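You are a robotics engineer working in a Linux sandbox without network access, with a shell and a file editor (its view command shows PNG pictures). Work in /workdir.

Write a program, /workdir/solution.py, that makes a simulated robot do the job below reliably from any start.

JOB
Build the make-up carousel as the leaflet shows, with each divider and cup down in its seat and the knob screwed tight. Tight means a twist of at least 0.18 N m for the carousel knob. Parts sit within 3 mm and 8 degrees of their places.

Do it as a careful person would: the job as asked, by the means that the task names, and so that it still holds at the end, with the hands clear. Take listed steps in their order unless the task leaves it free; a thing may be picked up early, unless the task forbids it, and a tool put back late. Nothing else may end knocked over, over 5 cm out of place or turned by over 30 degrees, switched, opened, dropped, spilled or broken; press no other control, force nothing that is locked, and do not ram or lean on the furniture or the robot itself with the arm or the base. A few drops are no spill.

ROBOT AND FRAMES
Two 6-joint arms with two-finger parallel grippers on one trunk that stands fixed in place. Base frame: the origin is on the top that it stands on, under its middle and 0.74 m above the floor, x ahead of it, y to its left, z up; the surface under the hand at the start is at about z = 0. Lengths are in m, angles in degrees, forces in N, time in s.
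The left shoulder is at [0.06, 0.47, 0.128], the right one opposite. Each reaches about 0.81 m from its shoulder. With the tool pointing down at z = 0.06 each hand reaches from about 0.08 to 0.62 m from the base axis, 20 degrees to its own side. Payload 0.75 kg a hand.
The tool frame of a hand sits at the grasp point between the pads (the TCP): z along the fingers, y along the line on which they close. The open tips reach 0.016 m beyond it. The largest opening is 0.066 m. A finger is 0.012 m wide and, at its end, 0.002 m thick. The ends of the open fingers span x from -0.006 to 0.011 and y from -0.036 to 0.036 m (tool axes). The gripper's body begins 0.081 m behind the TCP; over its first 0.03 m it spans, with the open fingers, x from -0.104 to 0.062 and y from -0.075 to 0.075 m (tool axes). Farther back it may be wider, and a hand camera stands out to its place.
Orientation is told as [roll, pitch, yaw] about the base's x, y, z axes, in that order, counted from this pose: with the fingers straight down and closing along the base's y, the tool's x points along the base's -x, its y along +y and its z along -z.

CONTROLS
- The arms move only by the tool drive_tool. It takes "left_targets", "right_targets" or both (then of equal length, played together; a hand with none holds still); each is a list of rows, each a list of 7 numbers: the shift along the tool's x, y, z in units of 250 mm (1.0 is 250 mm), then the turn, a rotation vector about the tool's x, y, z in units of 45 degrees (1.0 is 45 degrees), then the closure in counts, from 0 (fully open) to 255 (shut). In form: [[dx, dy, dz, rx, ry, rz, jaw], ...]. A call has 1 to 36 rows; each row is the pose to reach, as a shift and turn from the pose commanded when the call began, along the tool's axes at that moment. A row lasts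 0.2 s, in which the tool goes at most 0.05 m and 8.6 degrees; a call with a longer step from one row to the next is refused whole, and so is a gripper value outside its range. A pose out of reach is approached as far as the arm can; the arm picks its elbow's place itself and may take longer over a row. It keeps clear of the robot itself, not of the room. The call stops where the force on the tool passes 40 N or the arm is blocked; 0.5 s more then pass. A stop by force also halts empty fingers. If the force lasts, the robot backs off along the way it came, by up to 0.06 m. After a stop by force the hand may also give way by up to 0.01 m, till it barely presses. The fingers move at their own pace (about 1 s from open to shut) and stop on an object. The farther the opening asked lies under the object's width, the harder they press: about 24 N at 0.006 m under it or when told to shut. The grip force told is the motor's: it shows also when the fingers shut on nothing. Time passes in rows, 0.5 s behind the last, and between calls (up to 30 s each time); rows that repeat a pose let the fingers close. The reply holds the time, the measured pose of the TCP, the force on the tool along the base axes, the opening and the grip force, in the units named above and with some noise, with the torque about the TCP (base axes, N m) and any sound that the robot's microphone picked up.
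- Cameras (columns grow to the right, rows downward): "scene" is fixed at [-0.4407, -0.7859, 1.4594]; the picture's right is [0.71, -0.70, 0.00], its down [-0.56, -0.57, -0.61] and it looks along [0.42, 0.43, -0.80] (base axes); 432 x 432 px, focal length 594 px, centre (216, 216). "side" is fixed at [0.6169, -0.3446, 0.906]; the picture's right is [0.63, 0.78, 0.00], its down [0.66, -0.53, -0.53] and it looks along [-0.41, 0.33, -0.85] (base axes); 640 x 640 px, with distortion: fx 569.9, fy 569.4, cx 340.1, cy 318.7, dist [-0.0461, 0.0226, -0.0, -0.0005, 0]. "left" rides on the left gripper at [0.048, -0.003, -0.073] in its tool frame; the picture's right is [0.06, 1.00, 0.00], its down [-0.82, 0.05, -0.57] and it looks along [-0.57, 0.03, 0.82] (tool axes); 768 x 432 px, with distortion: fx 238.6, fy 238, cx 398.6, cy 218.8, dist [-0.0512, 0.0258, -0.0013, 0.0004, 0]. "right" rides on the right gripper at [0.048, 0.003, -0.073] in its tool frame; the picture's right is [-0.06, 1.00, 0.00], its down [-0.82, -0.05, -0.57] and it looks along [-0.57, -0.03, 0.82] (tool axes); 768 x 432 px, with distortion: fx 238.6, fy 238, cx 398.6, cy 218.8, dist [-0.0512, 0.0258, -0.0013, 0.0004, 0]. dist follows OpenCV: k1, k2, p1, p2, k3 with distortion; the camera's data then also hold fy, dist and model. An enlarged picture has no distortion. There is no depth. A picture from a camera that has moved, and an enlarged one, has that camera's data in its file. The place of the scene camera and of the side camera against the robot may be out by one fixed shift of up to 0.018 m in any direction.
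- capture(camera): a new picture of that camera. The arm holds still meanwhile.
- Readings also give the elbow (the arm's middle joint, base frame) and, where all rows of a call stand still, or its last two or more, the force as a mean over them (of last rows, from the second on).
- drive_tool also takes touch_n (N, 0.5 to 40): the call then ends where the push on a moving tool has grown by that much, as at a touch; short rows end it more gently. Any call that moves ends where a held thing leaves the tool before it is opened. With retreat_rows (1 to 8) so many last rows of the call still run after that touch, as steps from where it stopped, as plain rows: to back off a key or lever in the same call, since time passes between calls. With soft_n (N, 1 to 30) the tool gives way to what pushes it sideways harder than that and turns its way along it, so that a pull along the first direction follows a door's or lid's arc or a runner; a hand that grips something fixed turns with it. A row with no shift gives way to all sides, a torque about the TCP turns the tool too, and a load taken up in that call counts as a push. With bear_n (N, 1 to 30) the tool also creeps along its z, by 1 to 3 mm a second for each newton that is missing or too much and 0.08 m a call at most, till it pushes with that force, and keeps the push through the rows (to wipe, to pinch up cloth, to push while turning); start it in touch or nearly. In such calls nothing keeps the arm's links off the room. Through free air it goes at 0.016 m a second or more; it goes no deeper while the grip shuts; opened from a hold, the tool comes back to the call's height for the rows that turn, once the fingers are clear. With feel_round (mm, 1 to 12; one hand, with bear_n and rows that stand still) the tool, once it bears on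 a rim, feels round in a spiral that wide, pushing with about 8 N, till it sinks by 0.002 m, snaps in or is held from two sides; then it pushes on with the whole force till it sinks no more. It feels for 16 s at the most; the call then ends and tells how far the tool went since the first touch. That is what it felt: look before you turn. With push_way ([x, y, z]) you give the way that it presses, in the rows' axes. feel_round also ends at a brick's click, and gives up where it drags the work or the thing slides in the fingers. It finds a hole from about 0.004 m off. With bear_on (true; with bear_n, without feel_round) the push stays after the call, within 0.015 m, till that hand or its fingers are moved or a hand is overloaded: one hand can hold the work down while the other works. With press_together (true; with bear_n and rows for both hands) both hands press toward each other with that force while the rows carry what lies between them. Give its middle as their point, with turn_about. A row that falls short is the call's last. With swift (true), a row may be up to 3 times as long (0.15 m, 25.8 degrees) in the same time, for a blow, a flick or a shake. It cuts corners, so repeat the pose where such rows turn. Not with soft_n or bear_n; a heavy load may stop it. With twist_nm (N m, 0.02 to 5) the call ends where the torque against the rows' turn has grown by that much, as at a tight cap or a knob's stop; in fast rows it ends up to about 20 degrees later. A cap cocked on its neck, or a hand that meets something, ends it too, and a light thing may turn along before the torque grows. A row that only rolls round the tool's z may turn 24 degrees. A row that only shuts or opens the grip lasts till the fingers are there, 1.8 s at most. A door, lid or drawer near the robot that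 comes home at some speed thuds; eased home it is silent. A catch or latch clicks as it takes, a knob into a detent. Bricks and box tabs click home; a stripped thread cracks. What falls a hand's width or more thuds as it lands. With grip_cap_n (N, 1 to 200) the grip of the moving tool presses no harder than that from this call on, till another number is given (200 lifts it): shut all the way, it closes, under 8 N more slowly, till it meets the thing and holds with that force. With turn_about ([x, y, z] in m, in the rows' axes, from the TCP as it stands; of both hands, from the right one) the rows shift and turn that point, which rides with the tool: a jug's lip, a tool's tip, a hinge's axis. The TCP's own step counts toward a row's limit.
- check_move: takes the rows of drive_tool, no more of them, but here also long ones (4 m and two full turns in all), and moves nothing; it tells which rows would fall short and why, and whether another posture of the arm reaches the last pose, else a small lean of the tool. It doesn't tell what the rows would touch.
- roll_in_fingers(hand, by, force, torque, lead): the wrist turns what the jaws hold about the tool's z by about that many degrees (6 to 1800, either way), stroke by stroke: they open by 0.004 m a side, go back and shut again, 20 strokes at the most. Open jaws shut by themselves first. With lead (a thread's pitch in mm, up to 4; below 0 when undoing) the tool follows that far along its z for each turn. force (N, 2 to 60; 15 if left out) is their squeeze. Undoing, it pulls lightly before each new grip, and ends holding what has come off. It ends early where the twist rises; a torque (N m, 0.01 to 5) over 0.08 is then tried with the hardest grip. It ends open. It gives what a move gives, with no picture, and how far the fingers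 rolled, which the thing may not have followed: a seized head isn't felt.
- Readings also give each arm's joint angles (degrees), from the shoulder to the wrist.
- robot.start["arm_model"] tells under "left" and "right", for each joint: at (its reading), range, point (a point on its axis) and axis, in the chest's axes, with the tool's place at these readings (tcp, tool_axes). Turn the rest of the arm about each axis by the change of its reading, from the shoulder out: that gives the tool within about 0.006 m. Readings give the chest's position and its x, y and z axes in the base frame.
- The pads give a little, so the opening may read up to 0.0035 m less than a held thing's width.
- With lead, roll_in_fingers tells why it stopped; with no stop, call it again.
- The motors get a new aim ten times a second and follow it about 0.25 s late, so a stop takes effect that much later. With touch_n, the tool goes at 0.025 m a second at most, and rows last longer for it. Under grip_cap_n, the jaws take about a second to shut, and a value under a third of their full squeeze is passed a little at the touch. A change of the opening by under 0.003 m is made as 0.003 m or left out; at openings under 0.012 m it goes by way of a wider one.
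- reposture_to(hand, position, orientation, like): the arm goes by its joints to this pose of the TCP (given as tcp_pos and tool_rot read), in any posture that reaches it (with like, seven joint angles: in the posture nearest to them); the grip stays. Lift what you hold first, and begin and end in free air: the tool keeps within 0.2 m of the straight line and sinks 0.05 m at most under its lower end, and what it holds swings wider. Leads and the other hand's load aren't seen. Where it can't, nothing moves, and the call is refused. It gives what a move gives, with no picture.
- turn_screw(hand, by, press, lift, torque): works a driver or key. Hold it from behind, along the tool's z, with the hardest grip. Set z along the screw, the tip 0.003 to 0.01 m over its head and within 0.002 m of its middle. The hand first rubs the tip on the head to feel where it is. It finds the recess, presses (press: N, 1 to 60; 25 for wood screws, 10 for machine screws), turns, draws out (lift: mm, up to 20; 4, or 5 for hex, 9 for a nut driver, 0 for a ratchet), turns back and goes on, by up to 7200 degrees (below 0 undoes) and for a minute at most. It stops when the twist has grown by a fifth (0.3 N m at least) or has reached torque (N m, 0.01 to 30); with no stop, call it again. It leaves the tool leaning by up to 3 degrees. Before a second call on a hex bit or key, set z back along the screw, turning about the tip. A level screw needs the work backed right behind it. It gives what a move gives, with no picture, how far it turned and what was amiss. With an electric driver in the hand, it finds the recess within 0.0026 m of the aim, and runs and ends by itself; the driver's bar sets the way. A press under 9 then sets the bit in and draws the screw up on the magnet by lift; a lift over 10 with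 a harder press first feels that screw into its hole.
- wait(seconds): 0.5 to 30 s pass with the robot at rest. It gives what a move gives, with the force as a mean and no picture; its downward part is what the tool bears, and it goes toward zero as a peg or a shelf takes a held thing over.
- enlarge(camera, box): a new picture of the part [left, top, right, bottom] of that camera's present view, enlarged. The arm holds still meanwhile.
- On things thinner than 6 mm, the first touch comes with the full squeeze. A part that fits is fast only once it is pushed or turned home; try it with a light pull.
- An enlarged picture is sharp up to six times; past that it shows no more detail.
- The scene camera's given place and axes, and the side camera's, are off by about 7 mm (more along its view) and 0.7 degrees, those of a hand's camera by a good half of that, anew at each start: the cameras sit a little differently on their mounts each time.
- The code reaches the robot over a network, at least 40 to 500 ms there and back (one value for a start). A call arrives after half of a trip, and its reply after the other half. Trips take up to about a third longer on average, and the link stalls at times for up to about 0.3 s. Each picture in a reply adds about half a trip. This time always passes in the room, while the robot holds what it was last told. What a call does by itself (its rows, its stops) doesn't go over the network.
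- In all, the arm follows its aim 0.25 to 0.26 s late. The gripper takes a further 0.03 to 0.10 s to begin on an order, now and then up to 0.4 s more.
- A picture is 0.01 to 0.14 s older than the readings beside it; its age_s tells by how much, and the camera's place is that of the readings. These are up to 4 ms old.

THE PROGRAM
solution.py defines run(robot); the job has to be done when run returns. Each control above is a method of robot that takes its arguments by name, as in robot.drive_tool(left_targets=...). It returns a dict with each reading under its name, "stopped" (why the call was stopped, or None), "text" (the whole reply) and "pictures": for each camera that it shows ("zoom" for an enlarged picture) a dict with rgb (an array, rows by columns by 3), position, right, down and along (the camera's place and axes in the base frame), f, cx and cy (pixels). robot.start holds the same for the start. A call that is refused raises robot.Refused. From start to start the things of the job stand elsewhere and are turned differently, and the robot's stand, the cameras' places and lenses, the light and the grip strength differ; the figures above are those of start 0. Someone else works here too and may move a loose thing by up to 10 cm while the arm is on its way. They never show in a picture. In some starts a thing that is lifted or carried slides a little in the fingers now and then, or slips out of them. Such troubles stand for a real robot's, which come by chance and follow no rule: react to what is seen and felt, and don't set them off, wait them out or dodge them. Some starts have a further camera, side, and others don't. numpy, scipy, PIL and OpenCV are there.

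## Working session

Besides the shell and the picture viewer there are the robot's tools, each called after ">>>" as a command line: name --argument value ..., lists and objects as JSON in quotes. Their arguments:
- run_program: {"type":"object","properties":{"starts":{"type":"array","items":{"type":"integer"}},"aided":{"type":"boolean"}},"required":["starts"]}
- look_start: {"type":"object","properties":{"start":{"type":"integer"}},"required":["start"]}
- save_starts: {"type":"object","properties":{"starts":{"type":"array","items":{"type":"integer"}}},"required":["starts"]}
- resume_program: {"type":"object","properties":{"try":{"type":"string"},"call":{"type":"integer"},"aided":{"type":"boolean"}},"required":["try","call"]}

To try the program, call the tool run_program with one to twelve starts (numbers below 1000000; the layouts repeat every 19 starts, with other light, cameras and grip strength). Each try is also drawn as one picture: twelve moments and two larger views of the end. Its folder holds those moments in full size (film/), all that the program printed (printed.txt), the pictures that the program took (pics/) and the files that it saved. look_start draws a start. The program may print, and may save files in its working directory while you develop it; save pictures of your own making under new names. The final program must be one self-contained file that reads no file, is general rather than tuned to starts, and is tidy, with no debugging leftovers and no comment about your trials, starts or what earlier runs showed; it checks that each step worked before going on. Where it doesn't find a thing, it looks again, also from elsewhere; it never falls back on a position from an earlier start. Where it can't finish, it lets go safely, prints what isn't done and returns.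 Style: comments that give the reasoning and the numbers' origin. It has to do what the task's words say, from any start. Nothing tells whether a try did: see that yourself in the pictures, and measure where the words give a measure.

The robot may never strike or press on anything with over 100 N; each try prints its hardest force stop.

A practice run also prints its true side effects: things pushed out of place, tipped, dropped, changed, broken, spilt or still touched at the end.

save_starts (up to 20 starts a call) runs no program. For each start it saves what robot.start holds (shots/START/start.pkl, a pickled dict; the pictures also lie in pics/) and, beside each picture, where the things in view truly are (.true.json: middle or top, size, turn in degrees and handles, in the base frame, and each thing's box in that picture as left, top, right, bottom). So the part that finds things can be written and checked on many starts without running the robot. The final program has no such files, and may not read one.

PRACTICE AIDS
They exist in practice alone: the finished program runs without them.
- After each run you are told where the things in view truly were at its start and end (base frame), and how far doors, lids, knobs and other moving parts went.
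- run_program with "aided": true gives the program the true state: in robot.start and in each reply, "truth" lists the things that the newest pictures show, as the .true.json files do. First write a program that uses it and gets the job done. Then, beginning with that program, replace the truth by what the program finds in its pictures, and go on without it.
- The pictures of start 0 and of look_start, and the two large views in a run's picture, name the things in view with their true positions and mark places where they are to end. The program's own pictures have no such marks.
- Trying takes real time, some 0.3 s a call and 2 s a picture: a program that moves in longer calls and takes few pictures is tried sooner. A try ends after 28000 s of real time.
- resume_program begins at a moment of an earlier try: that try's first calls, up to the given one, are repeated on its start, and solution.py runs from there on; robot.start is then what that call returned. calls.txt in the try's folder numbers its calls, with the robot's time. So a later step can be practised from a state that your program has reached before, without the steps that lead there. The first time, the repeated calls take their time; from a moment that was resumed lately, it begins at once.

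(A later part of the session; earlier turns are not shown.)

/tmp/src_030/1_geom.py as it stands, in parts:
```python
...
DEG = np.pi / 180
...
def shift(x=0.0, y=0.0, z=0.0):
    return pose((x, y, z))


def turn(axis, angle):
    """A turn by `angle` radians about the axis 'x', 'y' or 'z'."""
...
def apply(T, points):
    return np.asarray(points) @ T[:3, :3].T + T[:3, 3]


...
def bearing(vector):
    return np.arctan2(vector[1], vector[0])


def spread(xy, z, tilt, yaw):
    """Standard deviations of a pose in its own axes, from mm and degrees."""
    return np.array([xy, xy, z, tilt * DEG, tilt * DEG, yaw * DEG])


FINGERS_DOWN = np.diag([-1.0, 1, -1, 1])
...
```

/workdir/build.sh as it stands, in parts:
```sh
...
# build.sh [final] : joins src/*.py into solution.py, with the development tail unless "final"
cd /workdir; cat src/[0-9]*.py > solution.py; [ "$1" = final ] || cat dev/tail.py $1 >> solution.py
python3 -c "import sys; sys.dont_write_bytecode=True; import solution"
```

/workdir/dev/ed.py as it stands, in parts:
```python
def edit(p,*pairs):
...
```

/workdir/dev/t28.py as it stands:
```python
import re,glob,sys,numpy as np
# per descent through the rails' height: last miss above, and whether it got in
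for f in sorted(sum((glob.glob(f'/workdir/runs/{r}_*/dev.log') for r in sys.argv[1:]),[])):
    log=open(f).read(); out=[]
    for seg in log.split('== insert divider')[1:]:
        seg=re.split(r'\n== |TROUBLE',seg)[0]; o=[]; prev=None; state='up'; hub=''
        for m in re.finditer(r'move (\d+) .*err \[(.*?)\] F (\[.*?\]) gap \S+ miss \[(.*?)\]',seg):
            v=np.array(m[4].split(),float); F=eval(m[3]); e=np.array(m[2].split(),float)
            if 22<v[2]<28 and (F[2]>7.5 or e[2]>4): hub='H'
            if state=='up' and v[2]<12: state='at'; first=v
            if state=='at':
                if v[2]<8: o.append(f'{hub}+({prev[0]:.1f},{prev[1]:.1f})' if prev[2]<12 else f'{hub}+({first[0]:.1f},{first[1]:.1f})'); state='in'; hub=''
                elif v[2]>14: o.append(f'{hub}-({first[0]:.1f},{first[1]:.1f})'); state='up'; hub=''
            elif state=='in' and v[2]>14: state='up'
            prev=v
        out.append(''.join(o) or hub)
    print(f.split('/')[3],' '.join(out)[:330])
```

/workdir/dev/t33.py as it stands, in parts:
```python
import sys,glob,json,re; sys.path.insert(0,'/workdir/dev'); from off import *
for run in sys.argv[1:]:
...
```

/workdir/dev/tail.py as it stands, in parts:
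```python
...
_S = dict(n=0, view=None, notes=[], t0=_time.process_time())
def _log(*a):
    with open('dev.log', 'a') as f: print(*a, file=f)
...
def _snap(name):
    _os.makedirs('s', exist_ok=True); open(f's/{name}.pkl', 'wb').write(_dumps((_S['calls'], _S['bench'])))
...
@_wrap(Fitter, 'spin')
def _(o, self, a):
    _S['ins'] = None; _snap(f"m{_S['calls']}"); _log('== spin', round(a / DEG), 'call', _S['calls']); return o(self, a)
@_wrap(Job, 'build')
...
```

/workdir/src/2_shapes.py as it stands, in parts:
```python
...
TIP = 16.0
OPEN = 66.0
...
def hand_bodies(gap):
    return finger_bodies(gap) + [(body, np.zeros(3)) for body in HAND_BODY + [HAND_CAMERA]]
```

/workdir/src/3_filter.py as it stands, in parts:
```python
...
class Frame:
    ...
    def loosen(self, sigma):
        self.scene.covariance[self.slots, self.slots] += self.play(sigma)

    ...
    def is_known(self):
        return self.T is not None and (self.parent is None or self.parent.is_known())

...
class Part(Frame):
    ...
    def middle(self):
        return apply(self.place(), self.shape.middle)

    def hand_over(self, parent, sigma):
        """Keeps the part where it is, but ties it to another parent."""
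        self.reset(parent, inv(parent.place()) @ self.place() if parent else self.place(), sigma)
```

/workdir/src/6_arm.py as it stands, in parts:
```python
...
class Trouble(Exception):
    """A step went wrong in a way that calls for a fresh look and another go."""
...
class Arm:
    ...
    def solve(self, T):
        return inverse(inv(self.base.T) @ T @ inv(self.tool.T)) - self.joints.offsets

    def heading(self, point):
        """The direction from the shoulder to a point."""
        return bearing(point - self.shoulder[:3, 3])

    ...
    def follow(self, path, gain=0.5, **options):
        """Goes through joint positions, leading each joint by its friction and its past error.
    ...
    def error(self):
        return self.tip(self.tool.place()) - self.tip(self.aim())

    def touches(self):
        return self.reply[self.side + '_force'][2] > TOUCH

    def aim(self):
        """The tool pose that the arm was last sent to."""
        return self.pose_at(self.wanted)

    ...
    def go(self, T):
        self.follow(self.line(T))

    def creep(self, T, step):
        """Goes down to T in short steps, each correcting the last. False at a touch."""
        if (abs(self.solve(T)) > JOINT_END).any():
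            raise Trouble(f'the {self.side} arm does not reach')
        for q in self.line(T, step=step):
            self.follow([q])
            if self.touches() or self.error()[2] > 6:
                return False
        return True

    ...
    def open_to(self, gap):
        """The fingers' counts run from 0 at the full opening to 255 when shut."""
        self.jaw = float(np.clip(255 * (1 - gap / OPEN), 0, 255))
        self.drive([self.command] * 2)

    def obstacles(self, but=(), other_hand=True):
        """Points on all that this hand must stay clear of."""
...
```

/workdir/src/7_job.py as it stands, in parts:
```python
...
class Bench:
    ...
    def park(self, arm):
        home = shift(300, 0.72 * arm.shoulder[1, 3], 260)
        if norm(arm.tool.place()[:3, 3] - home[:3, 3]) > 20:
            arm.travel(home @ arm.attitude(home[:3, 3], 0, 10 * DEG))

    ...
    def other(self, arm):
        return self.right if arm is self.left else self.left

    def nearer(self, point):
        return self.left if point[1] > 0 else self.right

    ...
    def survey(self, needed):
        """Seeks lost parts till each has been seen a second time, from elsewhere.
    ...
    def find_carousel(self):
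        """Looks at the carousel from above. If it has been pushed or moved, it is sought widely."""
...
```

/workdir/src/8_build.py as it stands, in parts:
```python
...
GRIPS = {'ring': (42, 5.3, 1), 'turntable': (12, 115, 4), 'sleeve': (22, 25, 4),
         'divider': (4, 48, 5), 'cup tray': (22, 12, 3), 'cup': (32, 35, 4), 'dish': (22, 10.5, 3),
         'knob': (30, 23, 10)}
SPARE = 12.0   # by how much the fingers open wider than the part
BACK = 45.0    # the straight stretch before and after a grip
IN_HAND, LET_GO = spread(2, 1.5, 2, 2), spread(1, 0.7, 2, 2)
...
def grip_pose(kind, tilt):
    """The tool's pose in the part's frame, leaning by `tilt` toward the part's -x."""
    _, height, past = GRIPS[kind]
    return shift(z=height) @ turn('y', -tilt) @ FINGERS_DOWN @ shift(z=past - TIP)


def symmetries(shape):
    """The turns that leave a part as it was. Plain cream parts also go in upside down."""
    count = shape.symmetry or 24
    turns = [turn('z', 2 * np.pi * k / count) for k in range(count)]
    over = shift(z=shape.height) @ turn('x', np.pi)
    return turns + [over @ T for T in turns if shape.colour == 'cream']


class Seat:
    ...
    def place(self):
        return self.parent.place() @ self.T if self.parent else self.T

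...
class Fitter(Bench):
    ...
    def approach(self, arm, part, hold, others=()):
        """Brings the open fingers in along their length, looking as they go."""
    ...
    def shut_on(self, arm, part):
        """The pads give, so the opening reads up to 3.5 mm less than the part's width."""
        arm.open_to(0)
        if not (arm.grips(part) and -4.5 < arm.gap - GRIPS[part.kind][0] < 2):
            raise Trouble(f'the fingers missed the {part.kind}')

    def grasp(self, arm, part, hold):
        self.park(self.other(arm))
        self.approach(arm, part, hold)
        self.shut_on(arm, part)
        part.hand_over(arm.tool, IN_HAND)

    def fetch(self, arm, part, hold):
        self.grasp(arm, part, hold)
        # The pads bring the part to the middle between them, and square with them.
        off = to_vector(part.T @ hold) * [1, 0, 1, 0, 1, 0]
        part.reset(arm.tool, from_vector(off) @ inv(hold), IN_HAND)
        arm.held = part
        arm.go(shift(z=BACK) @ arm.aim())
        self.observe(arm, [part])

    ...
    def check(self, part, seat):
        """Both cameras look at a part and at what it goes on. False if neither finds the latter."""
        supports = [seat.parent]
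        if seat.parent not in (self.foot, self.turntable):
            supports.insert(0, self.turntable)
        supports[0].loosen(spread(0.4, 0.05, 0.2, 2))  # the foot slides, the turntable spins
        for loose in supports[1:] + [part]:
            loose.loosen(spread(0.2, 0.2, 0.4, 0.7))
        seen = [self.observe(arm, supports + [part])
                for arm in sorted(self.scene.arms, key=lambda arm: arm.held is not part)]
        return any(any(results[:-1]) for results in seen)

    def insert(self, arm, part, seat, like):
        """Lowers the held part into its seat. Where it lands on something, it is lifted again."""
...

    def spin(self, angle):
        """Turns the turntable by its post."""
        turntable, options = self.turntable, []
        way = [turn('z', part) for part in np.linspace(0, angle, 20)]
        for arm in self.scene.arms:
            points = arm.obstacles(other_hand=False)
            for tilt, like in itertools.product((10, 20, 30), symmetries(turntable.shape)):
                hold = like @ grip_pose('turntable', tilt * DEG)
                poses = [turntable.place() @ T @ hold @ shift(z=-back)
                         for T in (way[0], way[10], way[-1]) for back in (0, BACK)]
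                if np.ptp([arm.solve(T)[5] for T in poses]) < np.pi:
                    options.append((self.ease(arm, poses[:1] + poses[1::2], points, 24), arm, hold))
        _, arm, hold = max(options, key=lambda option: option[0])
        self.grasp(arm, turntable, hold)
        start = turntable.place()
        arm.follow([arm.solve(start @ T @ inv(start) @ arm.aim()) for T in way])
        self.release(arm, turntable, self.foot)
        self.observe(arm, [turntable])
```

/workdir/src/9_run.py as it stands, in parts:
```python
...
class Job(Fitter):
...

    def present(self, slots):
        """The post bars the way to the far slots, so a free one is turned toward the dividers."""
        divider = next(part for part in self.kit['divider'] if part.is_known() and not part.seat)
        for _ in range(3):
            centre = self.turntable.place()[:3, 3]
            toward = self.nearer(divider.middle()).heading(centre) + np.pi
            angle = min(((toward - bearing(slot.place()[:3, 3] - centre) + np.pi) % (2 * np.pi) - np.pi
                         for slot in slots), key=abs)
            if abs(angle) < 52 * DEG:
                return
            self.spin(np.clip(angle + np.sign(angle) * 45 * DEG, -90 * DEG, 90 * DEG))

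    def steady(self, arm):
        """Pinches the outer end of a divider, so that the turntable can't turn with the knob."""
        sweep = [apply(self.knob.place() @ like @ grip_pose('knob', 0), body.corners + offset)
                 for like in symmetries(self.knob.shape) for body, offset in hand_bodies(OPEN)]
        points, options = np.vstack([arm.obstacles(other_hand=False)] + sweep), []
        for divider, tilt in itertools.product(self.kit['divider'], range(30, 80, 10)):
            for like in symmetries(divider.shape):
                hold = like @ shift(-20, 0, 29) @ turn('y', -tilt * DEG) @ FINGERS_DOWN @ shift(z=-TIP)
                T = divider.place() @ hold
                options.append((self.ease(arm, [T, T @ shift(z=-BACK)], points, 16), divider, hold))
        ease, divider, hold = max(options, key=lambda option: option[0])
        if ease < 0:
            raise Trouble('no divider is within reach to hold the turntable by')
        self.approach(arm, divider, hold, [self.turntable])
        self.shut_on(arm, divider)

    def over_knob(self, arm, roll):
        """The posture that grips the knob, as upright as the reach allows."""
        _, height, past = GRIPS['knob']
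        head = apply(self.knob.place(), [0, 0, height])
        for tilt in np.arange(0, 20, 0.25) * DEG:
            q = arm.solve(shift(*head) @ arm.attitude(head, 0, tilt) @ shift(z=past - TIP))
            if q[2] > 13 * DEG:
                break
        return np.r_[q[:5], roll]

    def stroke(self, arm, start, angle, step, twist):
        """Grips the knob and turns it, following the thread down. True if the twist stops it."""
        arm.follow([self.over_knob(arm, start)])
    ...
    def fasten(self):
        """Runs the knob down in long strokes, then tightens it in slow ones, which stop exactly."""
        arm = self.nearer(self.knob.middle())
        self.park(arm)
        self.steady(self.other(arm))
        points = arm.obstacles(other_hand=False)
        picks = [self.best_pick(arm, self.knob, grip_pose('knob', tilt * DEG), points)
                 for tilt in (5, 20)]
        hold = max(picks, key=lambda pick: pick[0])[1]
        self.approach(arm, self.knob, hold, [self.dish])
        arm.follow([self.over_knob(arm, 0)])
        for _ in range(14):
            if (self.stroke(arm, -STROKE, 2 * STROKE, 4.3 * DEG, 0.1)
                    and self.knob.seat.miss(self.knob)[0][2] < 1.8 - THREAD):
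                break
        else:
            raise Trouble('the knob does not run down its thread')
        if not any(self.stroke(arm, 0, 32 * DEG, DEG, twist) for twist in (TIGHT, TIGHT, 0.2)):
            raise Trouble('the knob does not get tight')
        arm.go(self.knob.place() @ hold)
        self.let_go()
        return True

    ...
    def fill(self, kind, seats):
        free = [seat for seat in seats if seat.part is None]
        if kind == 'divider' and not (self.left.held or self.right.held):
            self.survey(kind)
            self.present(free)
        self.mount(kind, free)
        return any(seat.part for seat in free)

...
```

```bash
cd /workdir && cat > /tmp/e.py <<'E'
import sys; sys.path.insert(0,'/workdir/dev'); from ed import edit
edit('src/6_arm.py',
 ("self.touches() or self.error()[2] > 6:", "self.touches() or self.error()[2] > 9:"))
edit('src/8_build.py',
 ("""        for loose in supports[1:] + [part]:
            loose.loosen(spread(0.2, 0.2, 0.4, 0.7))
""","""        for loose in supports[1:] + [part]:
            rocking = 1.5 if loose is self.tray and loose.seat else 0.4  # under the cups
            loose.loosen(spread(0.2, 0.2, rocking, 0.7))
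"""),
 (("    def grasp(self, arm, part, hold):", "        # The pads bring"), """    def fetch(self, arm, part, hold):
        self.park(self.other(arm))
        self.approach(arm, part, hold)
        self.shut_on(arm, part)
        part.hand_over(arm.tool, IN_HAND)
"""),
 (("    def spin(self, angle):", None), '''    def spin(self, handle, angle):
        """Turns the turntable by its post, or by the hub of a part that is keyed to the post."""
        turntable, gap, options = self.turntable, GRIPS[handle.kind][0] + SPARE, []
        centre = turntable.place()
        way = [centre @ turn('z', part) @ inv(centre) for part in np.linspace(0, angle, 20)]
        for arm in self.scene.arms:
            points = arm.obstacles(other_hand=False)
            for tilt, like in itertools.product((10, 20, 30), symmetries(handle.shape)):
                hold = like @ grip_pose(handle.kind, tilt * DEG)
                poses = [T @ handle.place() @ hold @ shift(z=-back)
                         for T in (way[0], way[10], way[-1]) for back in (0, BACK)]
                if np.ptp([arm.solve(T)[5] for T in poses]) < np.pi:
                    ease = self.ease(arm, poses[:1] + poses[1::2], points, gap)
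                    options.append((ease, arm, hold))
        _, arm, hold = max(options, key=lambda option: option[0])
        self.park(self.other(arm))
        self.approach(arm, handle, hold)
        self.shut_on(arm, handle)
        start, centre = arm.aim(), turntable.place()
        arm.follow([arm.solve(centre @ turn('z', part) @ inv(centre) @ start)
                    for part in np.linspace(0, angle, 20)])
        turntable.T = turntable.T @ turn('z', angle)
        turntable.loosen(spread(1, 0.2, 0.5, 3))
        arm.open_to(gap)
        arm.go(arm.aim() @ shift(z=-BACK))
        self.find_carousel()
'''))
edit('src/8_build.py',
 ("""        centre = turntable.place()
        way = [centre @ turn('z', part) @ inv(centre) for part in np.linspace(0, angle, 20)]
        for arm""", """
        def carried(T, count):
            return [turntable.place() @ turn('z', part) @ inv(turntable.place()) @ T
                    for part in np.linspace(0, angle, count)]

        for arm"""),
 ("""                poses = [T @ handle.place() @ hold @ shift(z=-back)
                         for T in (way[0], way[10], way[-1]) for back in (0, BACK)]
                if np.ptp([arm.solve(T)[5] for T in poses]) < np.pi:
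                    ease = self.ease(arm, poses[:1] + poses[1::2], points, gap)
                    options.append((ease, arm, hold))
""","""                T = handle.place() @ hold
                poses = [T] + carried(T @ shift(z=-BACK), 3)
                if np.ptp([arm.solve(T)[5] for T in poses]) < np.pi:
                    options.append((self.ease(arm, poses, points, gap), arm, hold))
"""),
 ("""        start, centre = arm.aim(), turntable.place()
        arm.follow([arm.solve(centre @ turn('z', part) @ inv(centre) @ start)
                    for part in np.linspace(0, angle, 20)])
""","""        arm.follow([arm.solve(T) for T in carried(arm.aim(), 20)])
"""))
edit('src/9_run.py',
 (("    def present(self, slots):", "    def over_knob"), '''    def present(self, slots):
        """The post bars the way to the far slots, so a free one is turned toward the dividers."""
        self.survey('divider')
        divider = next(part for part in self.kit['divider'] if part.is_known() and not part.seat)
        for _ in range(3):
            centre = self.turntable.place()[:3, 3]
            toward = self.nearer(divider.middle()).heading(centre)
            angle = min(((toward - bearing(slot.place()[:3, 3] - centre)) % (2 * np.pi) - np.pi
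                         for slot in slots), key=abs)
            if abs(angle) < 52 * DEG:
                return
            angle = np.clip(angle + np.sign(angle) * 45 * DEG, -90 * DEG, 90 * DEG)
            self.spin(self.turntable, angle)

    def turn_aslant(self):
        """Turns the dividers to 45 degrees from the arm that is to steady the turntable.

        For one that points within 15 degrees of its shoulder, its wrist would have to be straight.
        """
        T = self.turntable.place()
        toward = self.other(self.nearer(T[:3, 3])).heading(T[:3, 3])
        angle = (toward - bearing(T[:, 0])) % (90 * DEG) - 45 * DEG
        if abs(angle) > 23 * DEG:
            self.spin(self.dish, angle)

    def best_steady(self, arm):
        """The easiest pinch on a divider's outer end that leaves the other hand room to roll."""
        sweep = [apply(self.knob.place() @ like @ grip_pose('knob', 0), body.corners + offset)
                 for like in symmetries(self.knob.shape) for body, offset in hand_bodies(OPEN)]
        points, options = np.vstack([arm.obstacles(other_hand=False)] + sweep), []
        for divider, tilt in itertools.product(self.kit['divider'], range(40, 80, 10)):
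            grip = shift(-20, 0, 29) @ turn('y', -tilt * DEG) @ FINGERS_DOWN @ shift(z=-TIP)
            for hold in (like @ grip for like in symmetries(divider.shape)):
                T = divider.place() @ hold
                ease = self.ease(arm, [T, T @ shift(z=-BACK)], points, 4 + SPARE)
                options.append((ease, divider, hold))
        return max(options, key=lambda option: option[0])

    def steady(self):
        """Holds the turntable, so that it can't turn with the knob. Returns the free arm."""
        near = self.nearer(self.knob.middle())
        for arm in self.other(near), near:
            ease, divider, hold = self.best_steady(arm)
            if ease > 0:
                self.park(self.other(arm))
                self.approach(arm, divider, hold, [self.turntable])
                self.shut_on(arm, divider)
                return self.other(arm)
        raise Trouble('no divider is within reach to hold the turntable by')

'''),
 ("""        arm = self.nearer(self.knob.middle())
        self.park(arm)
        self.steady(self.other(arm))
""","""        arm = self.steady()
"""),
 ("""        if kind == 'divider' and not (self.left.held or self.right.held):
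            self.survey(kind)
            self.present(free)
""","""        if not (self.left.held or self.right.held):
            if kind == 'divider':
                self.present(free)
            elif kind == 'knob':
                self.turn_aslant()
"""))
edit('dev/tail.py',("def _(o, self, a):\n    _S['ins'] = None; _snap(f\"m{_S['calls']}\"); _log('== spin', round(a / DEG), 'call', _S['calls']); return o(self, a)",
 "def _(o, self, h, a):\n    _S['ins'] = None; _snap(f\"m{_S['calls']}\"); _log('== spin', h.kind, round(a / DEG), 'call', _S['calls']); return o(self, h, a)"))
E
python3 /tmp/e.py && grep -n "grasp" src/*.py; ./build.sh; cat > dev/c.sh <<'E'
#!/bin/bash
# c.sh RUN : one compact line per start
for d in /workdir/runs/$1_start*; do r=$1/${d##*start}; echo "# $r: $(/workdir/dev/sum.sh $r xxxx 90 | grep -vE '^== (mount|insert|fetch|stroke|fasten)|NOTE|STOPPED.*torque' | sed 's/^ *//' | uniq -c | sed -E 's/^ *1 //; s/^ *//; s/  +/ /g' | tr '\n' ';')"; done
E
chmod +x dev/c.sh; dev/c.sh 032
```

```text
# 032/40: SURPRISE ring;== spin -90 call 339;== spin -90 call 427;== spin -90 call 525;2 SURPRISE divider;6 SURPRISE cup tray;SURPRISE cup;2 SURPRISE divider;== built call 1270;cpu 220;
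# 032/41: SURPRISE divider;!! TROUBLE something is in the way of the grip on the ring;== spin -90 call 381;== spin -90 call 472;SURPRISE divider;== spin -90 call 562;SURPRISE divider;4 SURPRISE cup tray;SURPRISE divider;== built call 1298;cpu 227;
# 032/43: LOSE sleeve [ 510. -121. 20.];2 SURPRISE sleeve;== set down call 124;== spin -90 call 409;!! TROUBLE the divider is not down in its seat;SURPRISE divider;== spin -90 call 640;== spin -90 call 664;LOSE cup tray [ 401. -210. 16.];!! TROUBLE the cup tray has been moved;!! TROUBLE the sleeve does not go in;7 SURPRISE cup tray;SURPRISE divider;== built call 1654;cpu 304;
# 032/44: == set down call 97;== set down call 146;== spin -90 call 479;SURPRISE turntable;!! TROUBLE the divider does not go in;== spin 90 call 672;== spin 90 call 767;== spin 90 call 792;4 SURPRISE cup tray;== built call 1539;cpu 253;
# 032/45: SURPRISE sleeve;== set down call 93;== spin -90 call 381;== spin -90 call 484;!! TROUBLE the divider does not go in;SURPRISE turntable;== spin 90 call 679;2 SURPRISE cup tray;== built call 1425;cpu 243;
# 032/47: SURPRISE cup;== set down call 96;SURPRISE turntable;!! TROUBLE the divider does not go in;== spin 90 call 506;== spin 90 call 596;!! TROUBLE something is in the way of the grip on the turntable;== spin 90 call 606;== spin 90 call 700;!! TROUBLE something is in the way of the grip on the turntable;== spin 90 call 710;2 SURPRISE sleeve;== set down call 905;SURPRISE sleeve;4 SURPRISE cup tray;SURPRISE turntable;SURPRISE cup tray;SURPRISE turntable;SURPRISE cup tray;2 SURPRISE turntable;SURPRISE cup tray;SURPRISE cup;7 !! TROUBLE no divider is within reach to hold the turntable by;cpu 197;
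```

>>> run_program --starts '[46,48,49,50,51,52,53,54]' --aided true

```text
start 46: the program ran to its end; ended at 2648 s after 1461 calls; force stops 0; side effects: none; picture: runs/037_start46/film.png
truly, at the start (base frame, m): carousel foot middle [0.258, 0.036, 0.026], turned 103.0 degrees; glide ring middle [0.192, 0.165, 0.011], turned -90.0 degrees; turntable tray middle [0.331, 0.314, 0.079], turned 85.0 degrees; carousel divider middle [0.192, 0.375, 0.035], turned 0.0 degrees; carousel divider middle [0.192, 0.325, 0.035], turned 0.0 degrees; carousel divider middle [0.192, 0.275, 0.035], turned 0.0 degrees; carousel divider middle [0.192, 0.225, 0.035], turned 0.0 degrees; carousel sleeve middle [0.129, -0.168, 0.02], turned 130.0 degrees; cup tray middle [0.358, -0.257, 0.016], turned -90.0 degrees; brush cup middle [0.152, -0.098, 0.029], turned 110.0 degrees; brush cup middle [0.18, -0.171, 0.029], turned -90.0 degrees; brush cup middle [0.18, -0.239, 0.029], turned -90.0 degrees; brush cup middle [0.123, -0.334, 0.026], turned -105.0 degrees; carousel sleeve middle [0.227, -0.264, 0.023], turned -142.0 degrees; ring dish middle [0.397, -0.054, 0.012], turned -7.0 degrees; carousel knob middle [0.387, -0.125, 0.022], turned -168.0 degrees
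truly, at the end (base frame, m): carousel foot middle [0.259, 0.033, 0.026], turned 103.0 degrees; glide ring middle [0.26, 0.033, 0.021], turned -31.0 degrees; turntable tray middle [0.259, 0.033, 0.098], turned -157.0 degrees; carousel divider middle [0.24, 0.077, 0.057], turned 113.0 degrees; carousel divider middle [0.303, 0.052, 0.057], turned 23.0 degrees; carousel divider middle [0.215, 0.015, 0.057], turned 23.0 degrees; carousel divider middle [0.278, -0.01, 0.057], turned 114.0 degrees; carousel sleeve middle [0.26, 0.033, 0.126], turned 112.0 degrees; cup tray middle [0.26, 0.033, 0.099], turned -68.0 degrees; brush cup middle [0.279, 0.079, 0.115], turned 100.0 degrees; brush cup middle [0.306, 0.014, 0.115], turned -53.0 degrees; brush cup middle [0.24, -0.013, 0.115], turned -85.0 degrees; brush cup middle [0.214, 0.053, 0.115], turned 57.0 degrees; ring dish middle [0.26, 0.033, 0.151], turned 22.0 degrees; carousel knob middle [0.259, 0.033, 0.174], turned 145.0 degrees; turntable board middle [0.292, 0.266, 0.009], turned -90.0 degrees

start 48: the program ran to its end; ended at 2179 s after 1394 calls; force stops 0; side effects: none; picture: runs/037_start48/film.png
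truly, at the start (base frame, m): carousel foot middle [0.323, -0.013, 0.026], turned -90.0 degrees; glide ring middle [0.35, 0.3, 0.011], turned -29.0 degrees; turntable tray middle [0.397, 0.168, 0.079], turned 97.0 degrees; carousel divider middle [0.222, 0.322, 0.035], turned 2.0 degrees; carousel divider middle [0.224, 0.272, 0.035], turned 2.0 degrees; carousel divider middle [0.226, 0.222, 0.035], turned 2.0 degrees; carousel divider middle [0.228, 0.173, 0.035], turned 2.0 degrees; carousel sleeve middle [0.201, -0.198, 0.023], turned -162.0 degrees; cup tray middle [0.408, -0.307, 0.016], turned -90.0 degrees; brush cup middle [0.248, -0.147, 0.029], turned -94.0 degrees; brush cup middle [0.291, -0.31, 0.029], turned 10.0 degrees; brush cup middle [0.23, -0.289, 0.029], turned -90.0 degrees; brush cup middle [0.154, -0.333, 0.023], turned -16.0 degrees; carousel sleeve middle [0.305, -0.248, 0.023], turned 56.0 degrees; ring dish middle [0.396, -0.141, 0.014], turned 6.0 degrees; carousel knob middle [0.454, 0.002, 0.016], turned 162.0 degrees
truly, at the end (base frame, m): carousel foot middle [0.321, -0.017, 0.026], turned -90.0 degrees; glide ring middle [0.321, -0.017, 0.021], turned -46.0 degrees; turntable tray middle [0.321, -0.017, 0.098], turned -178.0 degrees; carousel divider middle [0.272, -0.018, 0.057], turned 2.0 degrees; carousel divider middle [0.319, 0.033, 0.057], turned -88.0 degrees; carousel divider middle [0.322, -0.065, 0.057], turned 92.0 degrees; carousel divider middle [0.369, -0.015, 0.057], turned -178.0 degrees; carousel sleeve middle [0.32, -0.017, 0.072], turned -88.0 degrees; cup tray middle [0.32, -0.017, 0.099], turned 92.0 degrees; brush cup middle [0.354, 0.02, 0.115], turned -106.0 degrees; brush cup middle [0.357, -0.05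, 0.115], turned 74.0 degrees; brush cup middle [0.286, -0.053, 0.115], turned -73.0 degrees; brush cup middle [0.284, 0.017, 0.115], turned 107.0 degrees; carousel sleeve middle [0.32, -0.017, 0.126], turned 92.0 degrees; ring dish middle [0.32, -0.017, 0.151], turned 92.0 degrees; carousel knob middle [0.321, -0.017, 0.174], turned 150.0 degrees

start 49: the program ran to its end; ended at 2212 s after 1424 calls; force stops 0; side effects: none; picture: runs/037_start49/film.png
truly, at the start (base frame, m): carousel foot middle [0.226, 0.046, 0.026], turned 89.0 degrees; glide ring middle [0.16, 0.171, 0.011], turned -61.0 degrees; turntable tray middle [0.361, 0.243, 0.079], turned -90.0 degrees; carousel divider middle [0.191, 0.377, 0.035], turned 1.0 degrees; carousel divider middle [0.192, 0.327, 0.035], turned 1.0 degrees; carousel divider middle [0.193, 0.277, 0.035], turned 1.0 degrees; carousel divider middle [0.194, 0.227, 0.035], turned 1.0 degrees; carousel sleeve middle [0.293, -0.067, 0.023], turned -102.0 degrees; cup tray middle [0.353, -0.247, 0.016], turned -87.0 degrees; brush cup middle [0.145, -0.093, 0.029], turned -142.0 degrees; brush cup middle [0.171, -0.169, 0.029], turned -87.0 degrees; brush cup middle [0.174, -0.236, 0.029], turned -87.0 degrees; brush cup middle [0.123, -0.34, 0.026], turned 24.0 degrees; carousel sleeve middle [0.242, -0.213, 0.023], turned 97.0 degrees; ring dish middle [0.4, 0.049, 0.008], turned 6.0 degrees; carousel knob middle [0.365, -0.07, 0.022], turned 50.0 degrees
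truly, at the end (base frame, m): carousel foot middle [0.227, 0.045, 0.026], turned 89.0 degrees; glide ring middle [0.227, 0.045, 0.021], turned -58.0 degrees; turntable tray middle [0.227, 0.045, 0.098], turned -71.0 degrees; carousel divider middle [0.208, 0.089, 0.057], turned 109.0 degrees; carousel divider middle [0.272, 0.061, 0.057], turned 20.0 degrees; carousel divider middle [0.181, 0.032, 0.057], turned 19.0 degrees; carousel divider middle [0.243, 0.0, 0.057], turned 110.0 degrees; carousel sleeve middle [0.227, 0.045, 0.072], turned 19.0 degrees; cup tray middle [0.227, 0.045, 0.099], turned -71.0 degrees; brush cup middle [0.206, 0.0, 0.115], turned -128.0 degrees; brush cup middle [0.249, 0.089, 0.115], turned -88.0 degrees; brush cup middle [0.271, 0.023, 0.115], turned -36.0 degrees; brush cup middle [0.183, 0.067, 0.115], turned -59.0 degrees; carousel sleeve middle [0.227, 0.045, 0.126], turned 109.0 degrees; ring dish middle [0.227, 0.045, 0.151], turned 21.0 degrees; carousel knob middle [0.227, 0.045, 0.174], turned -11.0 degrees

start 50: the program ran to its end; ended at 2292 s after 1358 calls; force stops 0; side effects: none; picture: runs/037_start50/film.png
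truly, at the start (base frame, m): carousel foot middle [0.335, 0.076, 0.026], turned -74.0 degrees; glide ring middle [0.199, 0.18, 0.01], turned 95.0 degrees; turntable tray middle [0.397, 0.319, 0.079], turned -88.0 degrees; carousel divider middle [0.239, 0.425, 0.035], turned 2.0 degrees; carousel divider middle [0.24, 0.375, 0.035], turned 2.0 degrees; carousel divider middle [0.242, 0.325, 0.035], turned 2.0 degrees; carousel divider middle [0.243, 0.275, 0.035], turned 2.0 degrees; carousel sleeve middle [0.317, -0.087, 0.023], turned -111.0 degrees; cup tray middle [0.408, -0.207, 0.016], turned -90.0 degrees; brush cup middle [0.2, -0.007, 0.026], turned -178.0 degrees; brush cup middle [0.23, -0.132, 0.029], turned -179.0 degrees; brush cup middle [0.252, -0.186, 0.029], turned 28.0 degrees; brush cup middle [0.1, -0.295, 0.023], turned 44.0 degrees; carousel sleeve middle [0.302, -0.125, 0.023], turned -90.0 degrees; ring dish middle [0.458, -0.077, 0.014], turned -126.0 degrees; carousel knob middle [0.459, 0.046, 0.016], turned -56.0 degrees
truly, at the end (base frame, m): carousel foot middle [0.336, 0.074, 0.026], turned -74.0 degrees; glide ring middle [0.336, 0.074, 0.021], turned 161.0 degrees; turntable tray middle [0.336, 0.074, 0.098], turned -94.0 degrees; carousel divider middle [0.383, 0.071, 0.057], turned 176.0 degrees; carousel divider middle [0.288, 0.077, 0.057], turned -4.0 degrees; carousel divider middle [0.332, 0.027, 0.057], turned 86.0 degrees; carousel divider middle [0.339, 0.121, 0.057], turned -94.0 degrees; carousel sleeve middle [0.336, 0.074, 0.126], turned 175.0 degrees; cup tray middle [0.336, 0.074, 0.099], turned -95.0 degrees; brush cup middle [0.304, 0.113, 0.115], turned -158.0 degrees; brush cup middle [0.368, 0.036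, 0.115], turned -157.0 degrees; brush cup middle [0.298, 0.042, 0.115], turned 37.0 degrees; brush cup middle [0.374, 0.106, 0.115], turned 151.0 degrees; carousel sleeve middle [0.336, 0.074, 0.072], turned -4.0 degrees; ring dish middle [0.336, 0.074, 0.151], turned -5.0 degrees; carousel knob middle [0.336, 0.074, 0.174], turned -38.0 degrees

start 51: the program ran to its end; ended at 2949 s after 1480 calls; force stops 0; side effects: none; picture: runs/037_start51/film.png
truly, at the start (base frame, m): carousel foot middle [0.376, -0.027, 0.026], turned 0.0 degrees; glide ring middle [0.194, 0.094, 0.011], turned -13.0 degrees; turntable tray middle [0.397, 0.215, 0.079], turned -90.0 degrees; carousel divider middle [0.242, 0.325, 0.035], turned 0.0 degrees; carousel divider middle [0.242, 0.275, 0.035], turned 0.0 degrees; carousel divider middle [0.242, 0.225, 0.035], turned 0.0 degrees; carousel divider middle [0.242, 0.175, 0.035], turned 0.0 degrees; carousel sleeve middle [0.276, -0.149, 0.023], turned 54.0 degrees; cup tray middle [0.408, -0.307, 0.016], turned -90.0 degrees; brush cup middle [0.185, -0.108, 0.026], turned 177.0 degrees; brush cup middle [0.23, -0.221, 0.029], turned -90.0 degrees; brush cup middle [0.262, -0.298, 0.029], turned 86.0 degrees; brush cup middle [0.146, -0.303, 0.023], turned -45.0 degrees; carousel sleeve middle [0.294, -0.201, 0.023], turned -171.0 degrees; ring dish middle [0.438, -0.14, 0.014], turned -1.0 degrees; carousel knob middle [0.362, -0.135, 0.022], turned 147.0 degrees
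truly, at the end (base frame, m): carousel foot middle [0.381, -0.031, 0.026], turned 0.0 degrees; glide ring middle [0.382, -0.031, 0.021], turned -37.0 degrees; turntable tray middle [0.382, -0.032, 0.098], turned -83.0 degrees; carousel divider middle [0.331, -0.038, 0.057], turned 8.0 degrees; carousel divider middle [0.388, -0.079, 0.057], turned 97.0 degrees; carousel divider middle [0.377, 0.016, 0.057], turned -83.0 degrees; carousel divider middle [0.429, -0.026, 0.057], turned -173.0 degrees; carousel sleeve middle [0.382, -0.031, 0.072], turned -173.0 degrees; cup tray middle [0.382, -0.032, 0.099], turned -83.0 degrees; brush cup middle [0.343, -0.001, 0.115], turned 66.0 degrees; brush cup middle [0.351, -0.071, 0.115], turned -83.0 degrees; brush cup middle [0.413, 0.007, 0.115], turned 107.0 degrees; brush cup middle [0.421, -0.062, 0.115], turned -108.0 degrees; carousel sleeve middle [0.382, -0.032, 0.126], turned -173.0 degrees; ring dish middle [0.382, -0.031, 0.151], turned -83.0 degrees; carousel knob middle [0.382, -0.032, 0.174], turned 94.0 degrees

start 52: the program ran to its end; ended at 2289 s after 1456 calls; force stops 0; side effects: none; picture: runs/037_start52/film.png
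truly, at the start (base frame, m): carousel foot middle [0.307, -0.032, 0.026], turned -89.0 degrees; glide ring middle [0.364, 0.295, 0.011], turned -37.0 degrees; turntable tray middle [0.383, 0.16, 0.079], turned 177.0 degrees; carousel divider middle [0.242, 0.325, 0.035], turned 0.0 degrees; carousel divider middle [0.242, 0.275, 0.035], turned 0.0 degrees; carousel divider middle [0.242, 0.225, 0.035], turned 0.0 degrees; carousel divider middle [0.242, 0.175, 0.035], turned 0.0 degrees; carousel sleeve middle [0.302, -0.155, 0.023], turned -90.0 degrees; cup tray middle [0.408, -0.307, 0.016], turned -90.0 degrees; brush cup middle [0.23, -0.153, 0.029], turned -90.0 degrees; brush cup middle [0.23, -0.221, 0.029], turned -90.0 degrees; brush cup middle [0.219, -0.276, 0.029], turned 103.0 degrees; brush cup middle [0.149, -0.347, 0.023], turned -114.0 degrees; carousel sleeve middle [0.27, -0.273, 0.023], turned -32.0 degrees; ring dish middle [0.452, 0.01, 0.008], turned 10.0 degrees; carousel knob middle [0.476, -0.079, 0.016], turned 134.0 degrees
truly, at the end (base frame, m): carousel foot middle [0.307, -0.039, 0.026], turned -89.0 degrees; glide ring middle [0.308, -0.039, 0.021], turned -103.0 degrees; turntable tray middle [0.307, -0.039, 0.098], turned -179.0 degrees; carousel divider middle [0.306, 0.011, 0.057], turned -89.0 degrees; carousel divider middle [0.26, -0.04, 0.057], turned 2.0 degrees; carousel divider middle [0.308, -0.087, 0.057], turned 91.0 degrees; carousel divider middle [0.355, -0.038, 0.057], turned -179.0 degrees; carousel sleeve middle [0.307, -0.039, 0.072], turned 1.0 degrees; cup tray middle [0.307, -0.039, 0.099], turned 0.0 degrees; brush cup middle [0.273, -0.075, 0.115], turned -105.0 degrees; brush cup middle [0.343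, -0.074, 0.115], turned -75.0 degrees; brush cup middle [0.342, -0.004, 0.115], turned 101.0 degrees; brush cup middle [0.272, -0.004, 0.115], turned -24.0 degrees; carousel sleeve middle [0.307, -0.039, 0.126], turned -90.0 degrees; ring dish middle [0.307, -0.039, 0.151], turned 0.0 degrees; carousel knob middle [0.307, -0.039, 0.174], turned 150.0 degrees

start 53: the program ran to its end; ended at 2552 s after 1295 calls; force stops 0; side effects: none; picture: runs/037_start53/film.png
truly, at the start (base frame, m): carousel foot middle [0.32, 0.068, 0.026], turned -90.0 degrees; glide ring middle [0.224, 0.187, 0.011], turned 0.0 degrees; turntable tray middle [0.406, 0.28, 0.079], turned -85.0 degrees; carousel divider middle [0.237, 0.421, 0.035], turned 1.0 degrees; carousel divider middle [0.238, 0.371, 0.035], turned 1.0 degrees; carousel divider middle [0.238, 0.321, 0.035], turned 1.0 degrees; carousel divider middle [0.239, 0.271, 0.035], turned 1.0 degrees; carousel sleeve middle [0.275, -0.043, 0.023], turned 66.0 degrees; cup tray middle [0.408, -0.207, 0.016], turned -90.0 degrees; brush cup middle [0.194, -0.063, 0.029], turned 93.0 degrees; brush cup middle [0.23, -0.121, 0.029], turned -90.0 degrees; brush cup middle [0.253, -0.184, 0.029], turned -111.0 degrees; brush cup middle [0.2, -0.188, 0.029], turned -66.0 degrees; carousel sleeve middle [0.305, -0.104, 0.023], turned -154.0 degrees; ring dish middle [0.448, -0.021, 0.014], turned 71.0 degrees; carousel knob middle [0.422, 0.124, 0.016], turned -12.0 degrees
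truly, at the end (base frame, m): carousel foot middle [0.322, 0.067, 0.026], turned -90.0 degrees; glide ring middle [0.322, 0.067, 0.021], turned 40.0 degrees; turntable tray middle [0.322, 0.067, 0.098], turned -93.0 degrees; carousel divider middle [0.319, 0.019, 0.057], turned 87.0 degrees; carousel divider middle [0.369, 0.064, 0.057], turned 177.0 degrees; carousel divider middle [0.274, 0.07, 0.057], turned -3.0 degrees; carousel divider middle [0.325, 0.114, 0.057], turned -94.0 degrees; carousel sleeve middle [0.322, 0.067, 0.126], turned 86.0 degrees; cup tray middle [0.322, 0.067, 0.099], turned -94.0 degrees; brush cup middle [0.354, 0.029, 0.115], turned 119.0 degrees; brush cup middle [0.288, 0.104, 0.115], turned -64.0 degrees; brush cup middle [0.359, 0.1, 0.115], turned -131.0 degrees; brush cup middle [0.283, 0.033, 0.115], turned -58.0 degrees; carousel sleeve middle [0.322, 0.067, 0.072], turned -93.0 degrees; ring dish middle [0.322, 0.067, 0.151], turned 86.0 degrees; carousel knob middle [0.322, 0.067, 0.174], turned 30.0 degrees

start 54: the program ran to its end; ended at 4150 s after 2405 calls; force stops 0; side effects: none; picture: runs/037_start54/film.png
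truly, at the start (base frame, m): carousel foot middle [0.294, -0.012, 0.026], turned -88.0 degrees; glide ring middle [0.198, 0.108, 0.011], turned -85.0 degrees; turntable tray middle [0.393, 0.213, 0.079], turned -91.0 degrees; carousel divider middle [0.239, 0.324, 0.035], turned -1.0 degrees; carousel divider middle [0.239, 0.274, 0.035], turned -1.0 degrees; carousel divider middle [0.238, 0.224, 0.035], turned -1.0 degrees; carousel divider middle [0.238, 0.174, 0.035], turned -1.0 degrees; carousel sleeve middle [0.334, -0.141, 0.023], turned -118.0 degrees; cup tray middle [0.408, -0.307, 0.016], turned -90.0 degrees; brush cup middle [0.181, -0.149, 0.027], turned -79.0 degrees; brush cup middle [0.281, -0.202, 0.029], turned 13.0 degrees; brush cup middle [0.23, -0.289, 0.029], turned -90.0 degrees; brush cup middle [0.181, -0.37, 0.027], turned 97.0 degrees; carousel sleeve middle [0.283, -0.309, 0.023], turned -65.0 degrees; ring dish middle [0.459, -0.182, 0.014], turned -37.0 degrees; carousel knob middle [0.423, -0.06, 0.016], turned -142.0 degrees
truly, at the end (base frame, m): carousel foot middle [0.314, -0.057, 0.026], turned -93.0 degrees; glide ring middle [0.314, -0.057, 0.021], turned -124.0 degrees; turntable tray middle [0.314, -0.057, 0.098], turned -35.0 degrees; carousel divider middle [0.289, -0.098, 0.057], turned 55.0 degrees; carousel divider middle [0.375, -0.004, 0.043], turned 157.0 degrees; carousel divider middle [0.307, -0.001, 0.038], turned -118.0 degrees; carousel divider middle [0.274, -0.032, 0.057], turned -35.0 degrees; carousel sleeve middle [0.314, -0.057, 0.072], turned 57.0 degrees; cup tray middle [0.408, -0.311, 0.016], turned -90.0 degrees; brush cup middle [0.18, -0.151, 0.026], turned -81.0 degrees; brush cup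 middle [0.281, -0.207, 0.029], turned 13.0 degrees; brush cup middle [0.23, -0.294, 0.029], turned -90.0 degrees; brush cup middle [0.181, -0.373, 0.026], turned 94.0 degrees; carousel sleeve middle [0.284, -0.314, 0.023], turned -65.0 degrees; ring dish middle [0.459, -0.186, 0.014], turned -36.0 degrees; carousel knob middle [0.423, -0.06, 0.016], turned -142.0 degrees
Stopped because the divider is not down in its seat. Not in place: divider, divider, cup tray, sleeve, cup, cup, cup, cup, dish, knob. The knob is not tight.
```

```bash
cd /workdir; dev/c.sh 037; python3 dev/t28.py 037 | tail -50
```

```text
# 037/46: SURPRISE sleeve;5 SURPRISE turntable;!! TROUBLE the divider is not down in its seat;== spin turntable -90 call 591;== spin turntable -90 call 683;== built call 1458;cpu 226;
# 037/48: == set down call 94;== spin turntable -90 call 412;== spin turntable -90 call 508;== spin turntable -90 call 611;LOSE cup [ 293. -316. 29.];!! TROUBLE the cup has been moved;== built call 1391;cpu 220;
# 037/49: SURPRISE ring;== set down call 218;== spin turntable -90 call 392;SURPRISE turntable;== spin turntable -90 call 528;== spin turntable -90 call 627;== spin dish 27 call 1191;== built call 1421;cpu 219;
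# 037/50: 2 SURPRISE turntable;== spin turntable -90 call 386;== spin turntable -90 call 481;== spin turntable -90 call 577;== built call 1355;cpu 240;
# 037/51: 2 SURPRISE divider;== spin turntable -90 call 363;SURPRISE divider;== spin turntable -90 call 537;== spin turntable -90 call 640;STOPPED 766 stopped in row 6 (right hand): the held thing left the tool; the commanded ;!! TROUBLE the cup tray has slipped out;LOSE cup tray [ 417. -315. 61.];STOPPED 797 stopped in row 7 (right hand): the held thing left the tool; the commanded ;!! TROUBLE the cup tray has slipped out;LOSE cup tray [ 414. -317. 154.];== built call 1477;cpu 267;
# 037/52: == spin turntable -90 call 352;== spin turntable -90 call 447;== spin turntable -90 call 684;== built call 1453;cpu 215;
# 037/53: 2 SURPRISE knob;SURPRISE divider;SURPRISE ring;== spin turntable -90 call 383;== spin turntable -90 call 472;== spin turntable -90 call 564;== built call 1292;cpu 234;
# 037/54: == spin turntable -90 call 354;2 SURPRISE turntable;!! TROUBLE the divider is not down in its seat;LOSE divider [317. 28. 56.];!! TROUBLE the divider has been moved;SURPRISE divider;SURPRISE turntable;2 !! TROUBLE the divider does not go in;4 SURPRISE turntable;!! TROUBLE the divider does not go in;4 SURPRISE turntable;!! TROUBLE the divider does not go in;6 SURPRISE turntable;!! TROUBLE the divider does not go in;3 SURPRISE turntable;!! TROUBLE the divider does not go in;5 SURPRISE turntable;!! TROUBLE the divider does not go in;3 SURPRISE turntable;!! TROUBLE the divider is not down in its seat;cpu 476;
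037_start46 -(-0.6,0.6)-(-1.3,-0.1)-(0.1,-0.2)+(2.0,2.3) +(-0.3,1.0) +(0.7,0.9) +(-0.1,0.1) +(-0.3,0.1)
037_start48 +(0.1,0.3) +(0.2,0.7) +(-0.2,0.8) H+(-0.2,1.8)
037_start49 +(-0.0,0.7) -(-1.2,0.9)+(-0.2,-1.5) +(-0.5,0.4) +(-0.4,0.9)
037_start50 -(-0.6,-0.2)+(-0.1,-0.0) +(-0.9,-0.1) +(0.1,1.0) +(0.6,0.2)
037_start51 H+(-0.9,0.5) H-(-0.8,0.3)H+(-1.0,-1.1) +(-0.2,2.1) +(0.1,2.6)
037_start52 +(-0.7,-0.3) +(0.2,-0.1) -(-0.7,1.1)+(-0.0,-0.9) H+(-0.6,0.8)
037_start53 +(-0.3,-0.3) +(-0.2,-0.3) +(-0.9,-0.2) +(-0.7,0.1)
037_start54 +(0.1,-0.4) -(-0.7,1.6)+(-0.3,2.4) -(-0.2,1.0) +(-0.4,-1.1)      H +(-0.9,-0.4)
```

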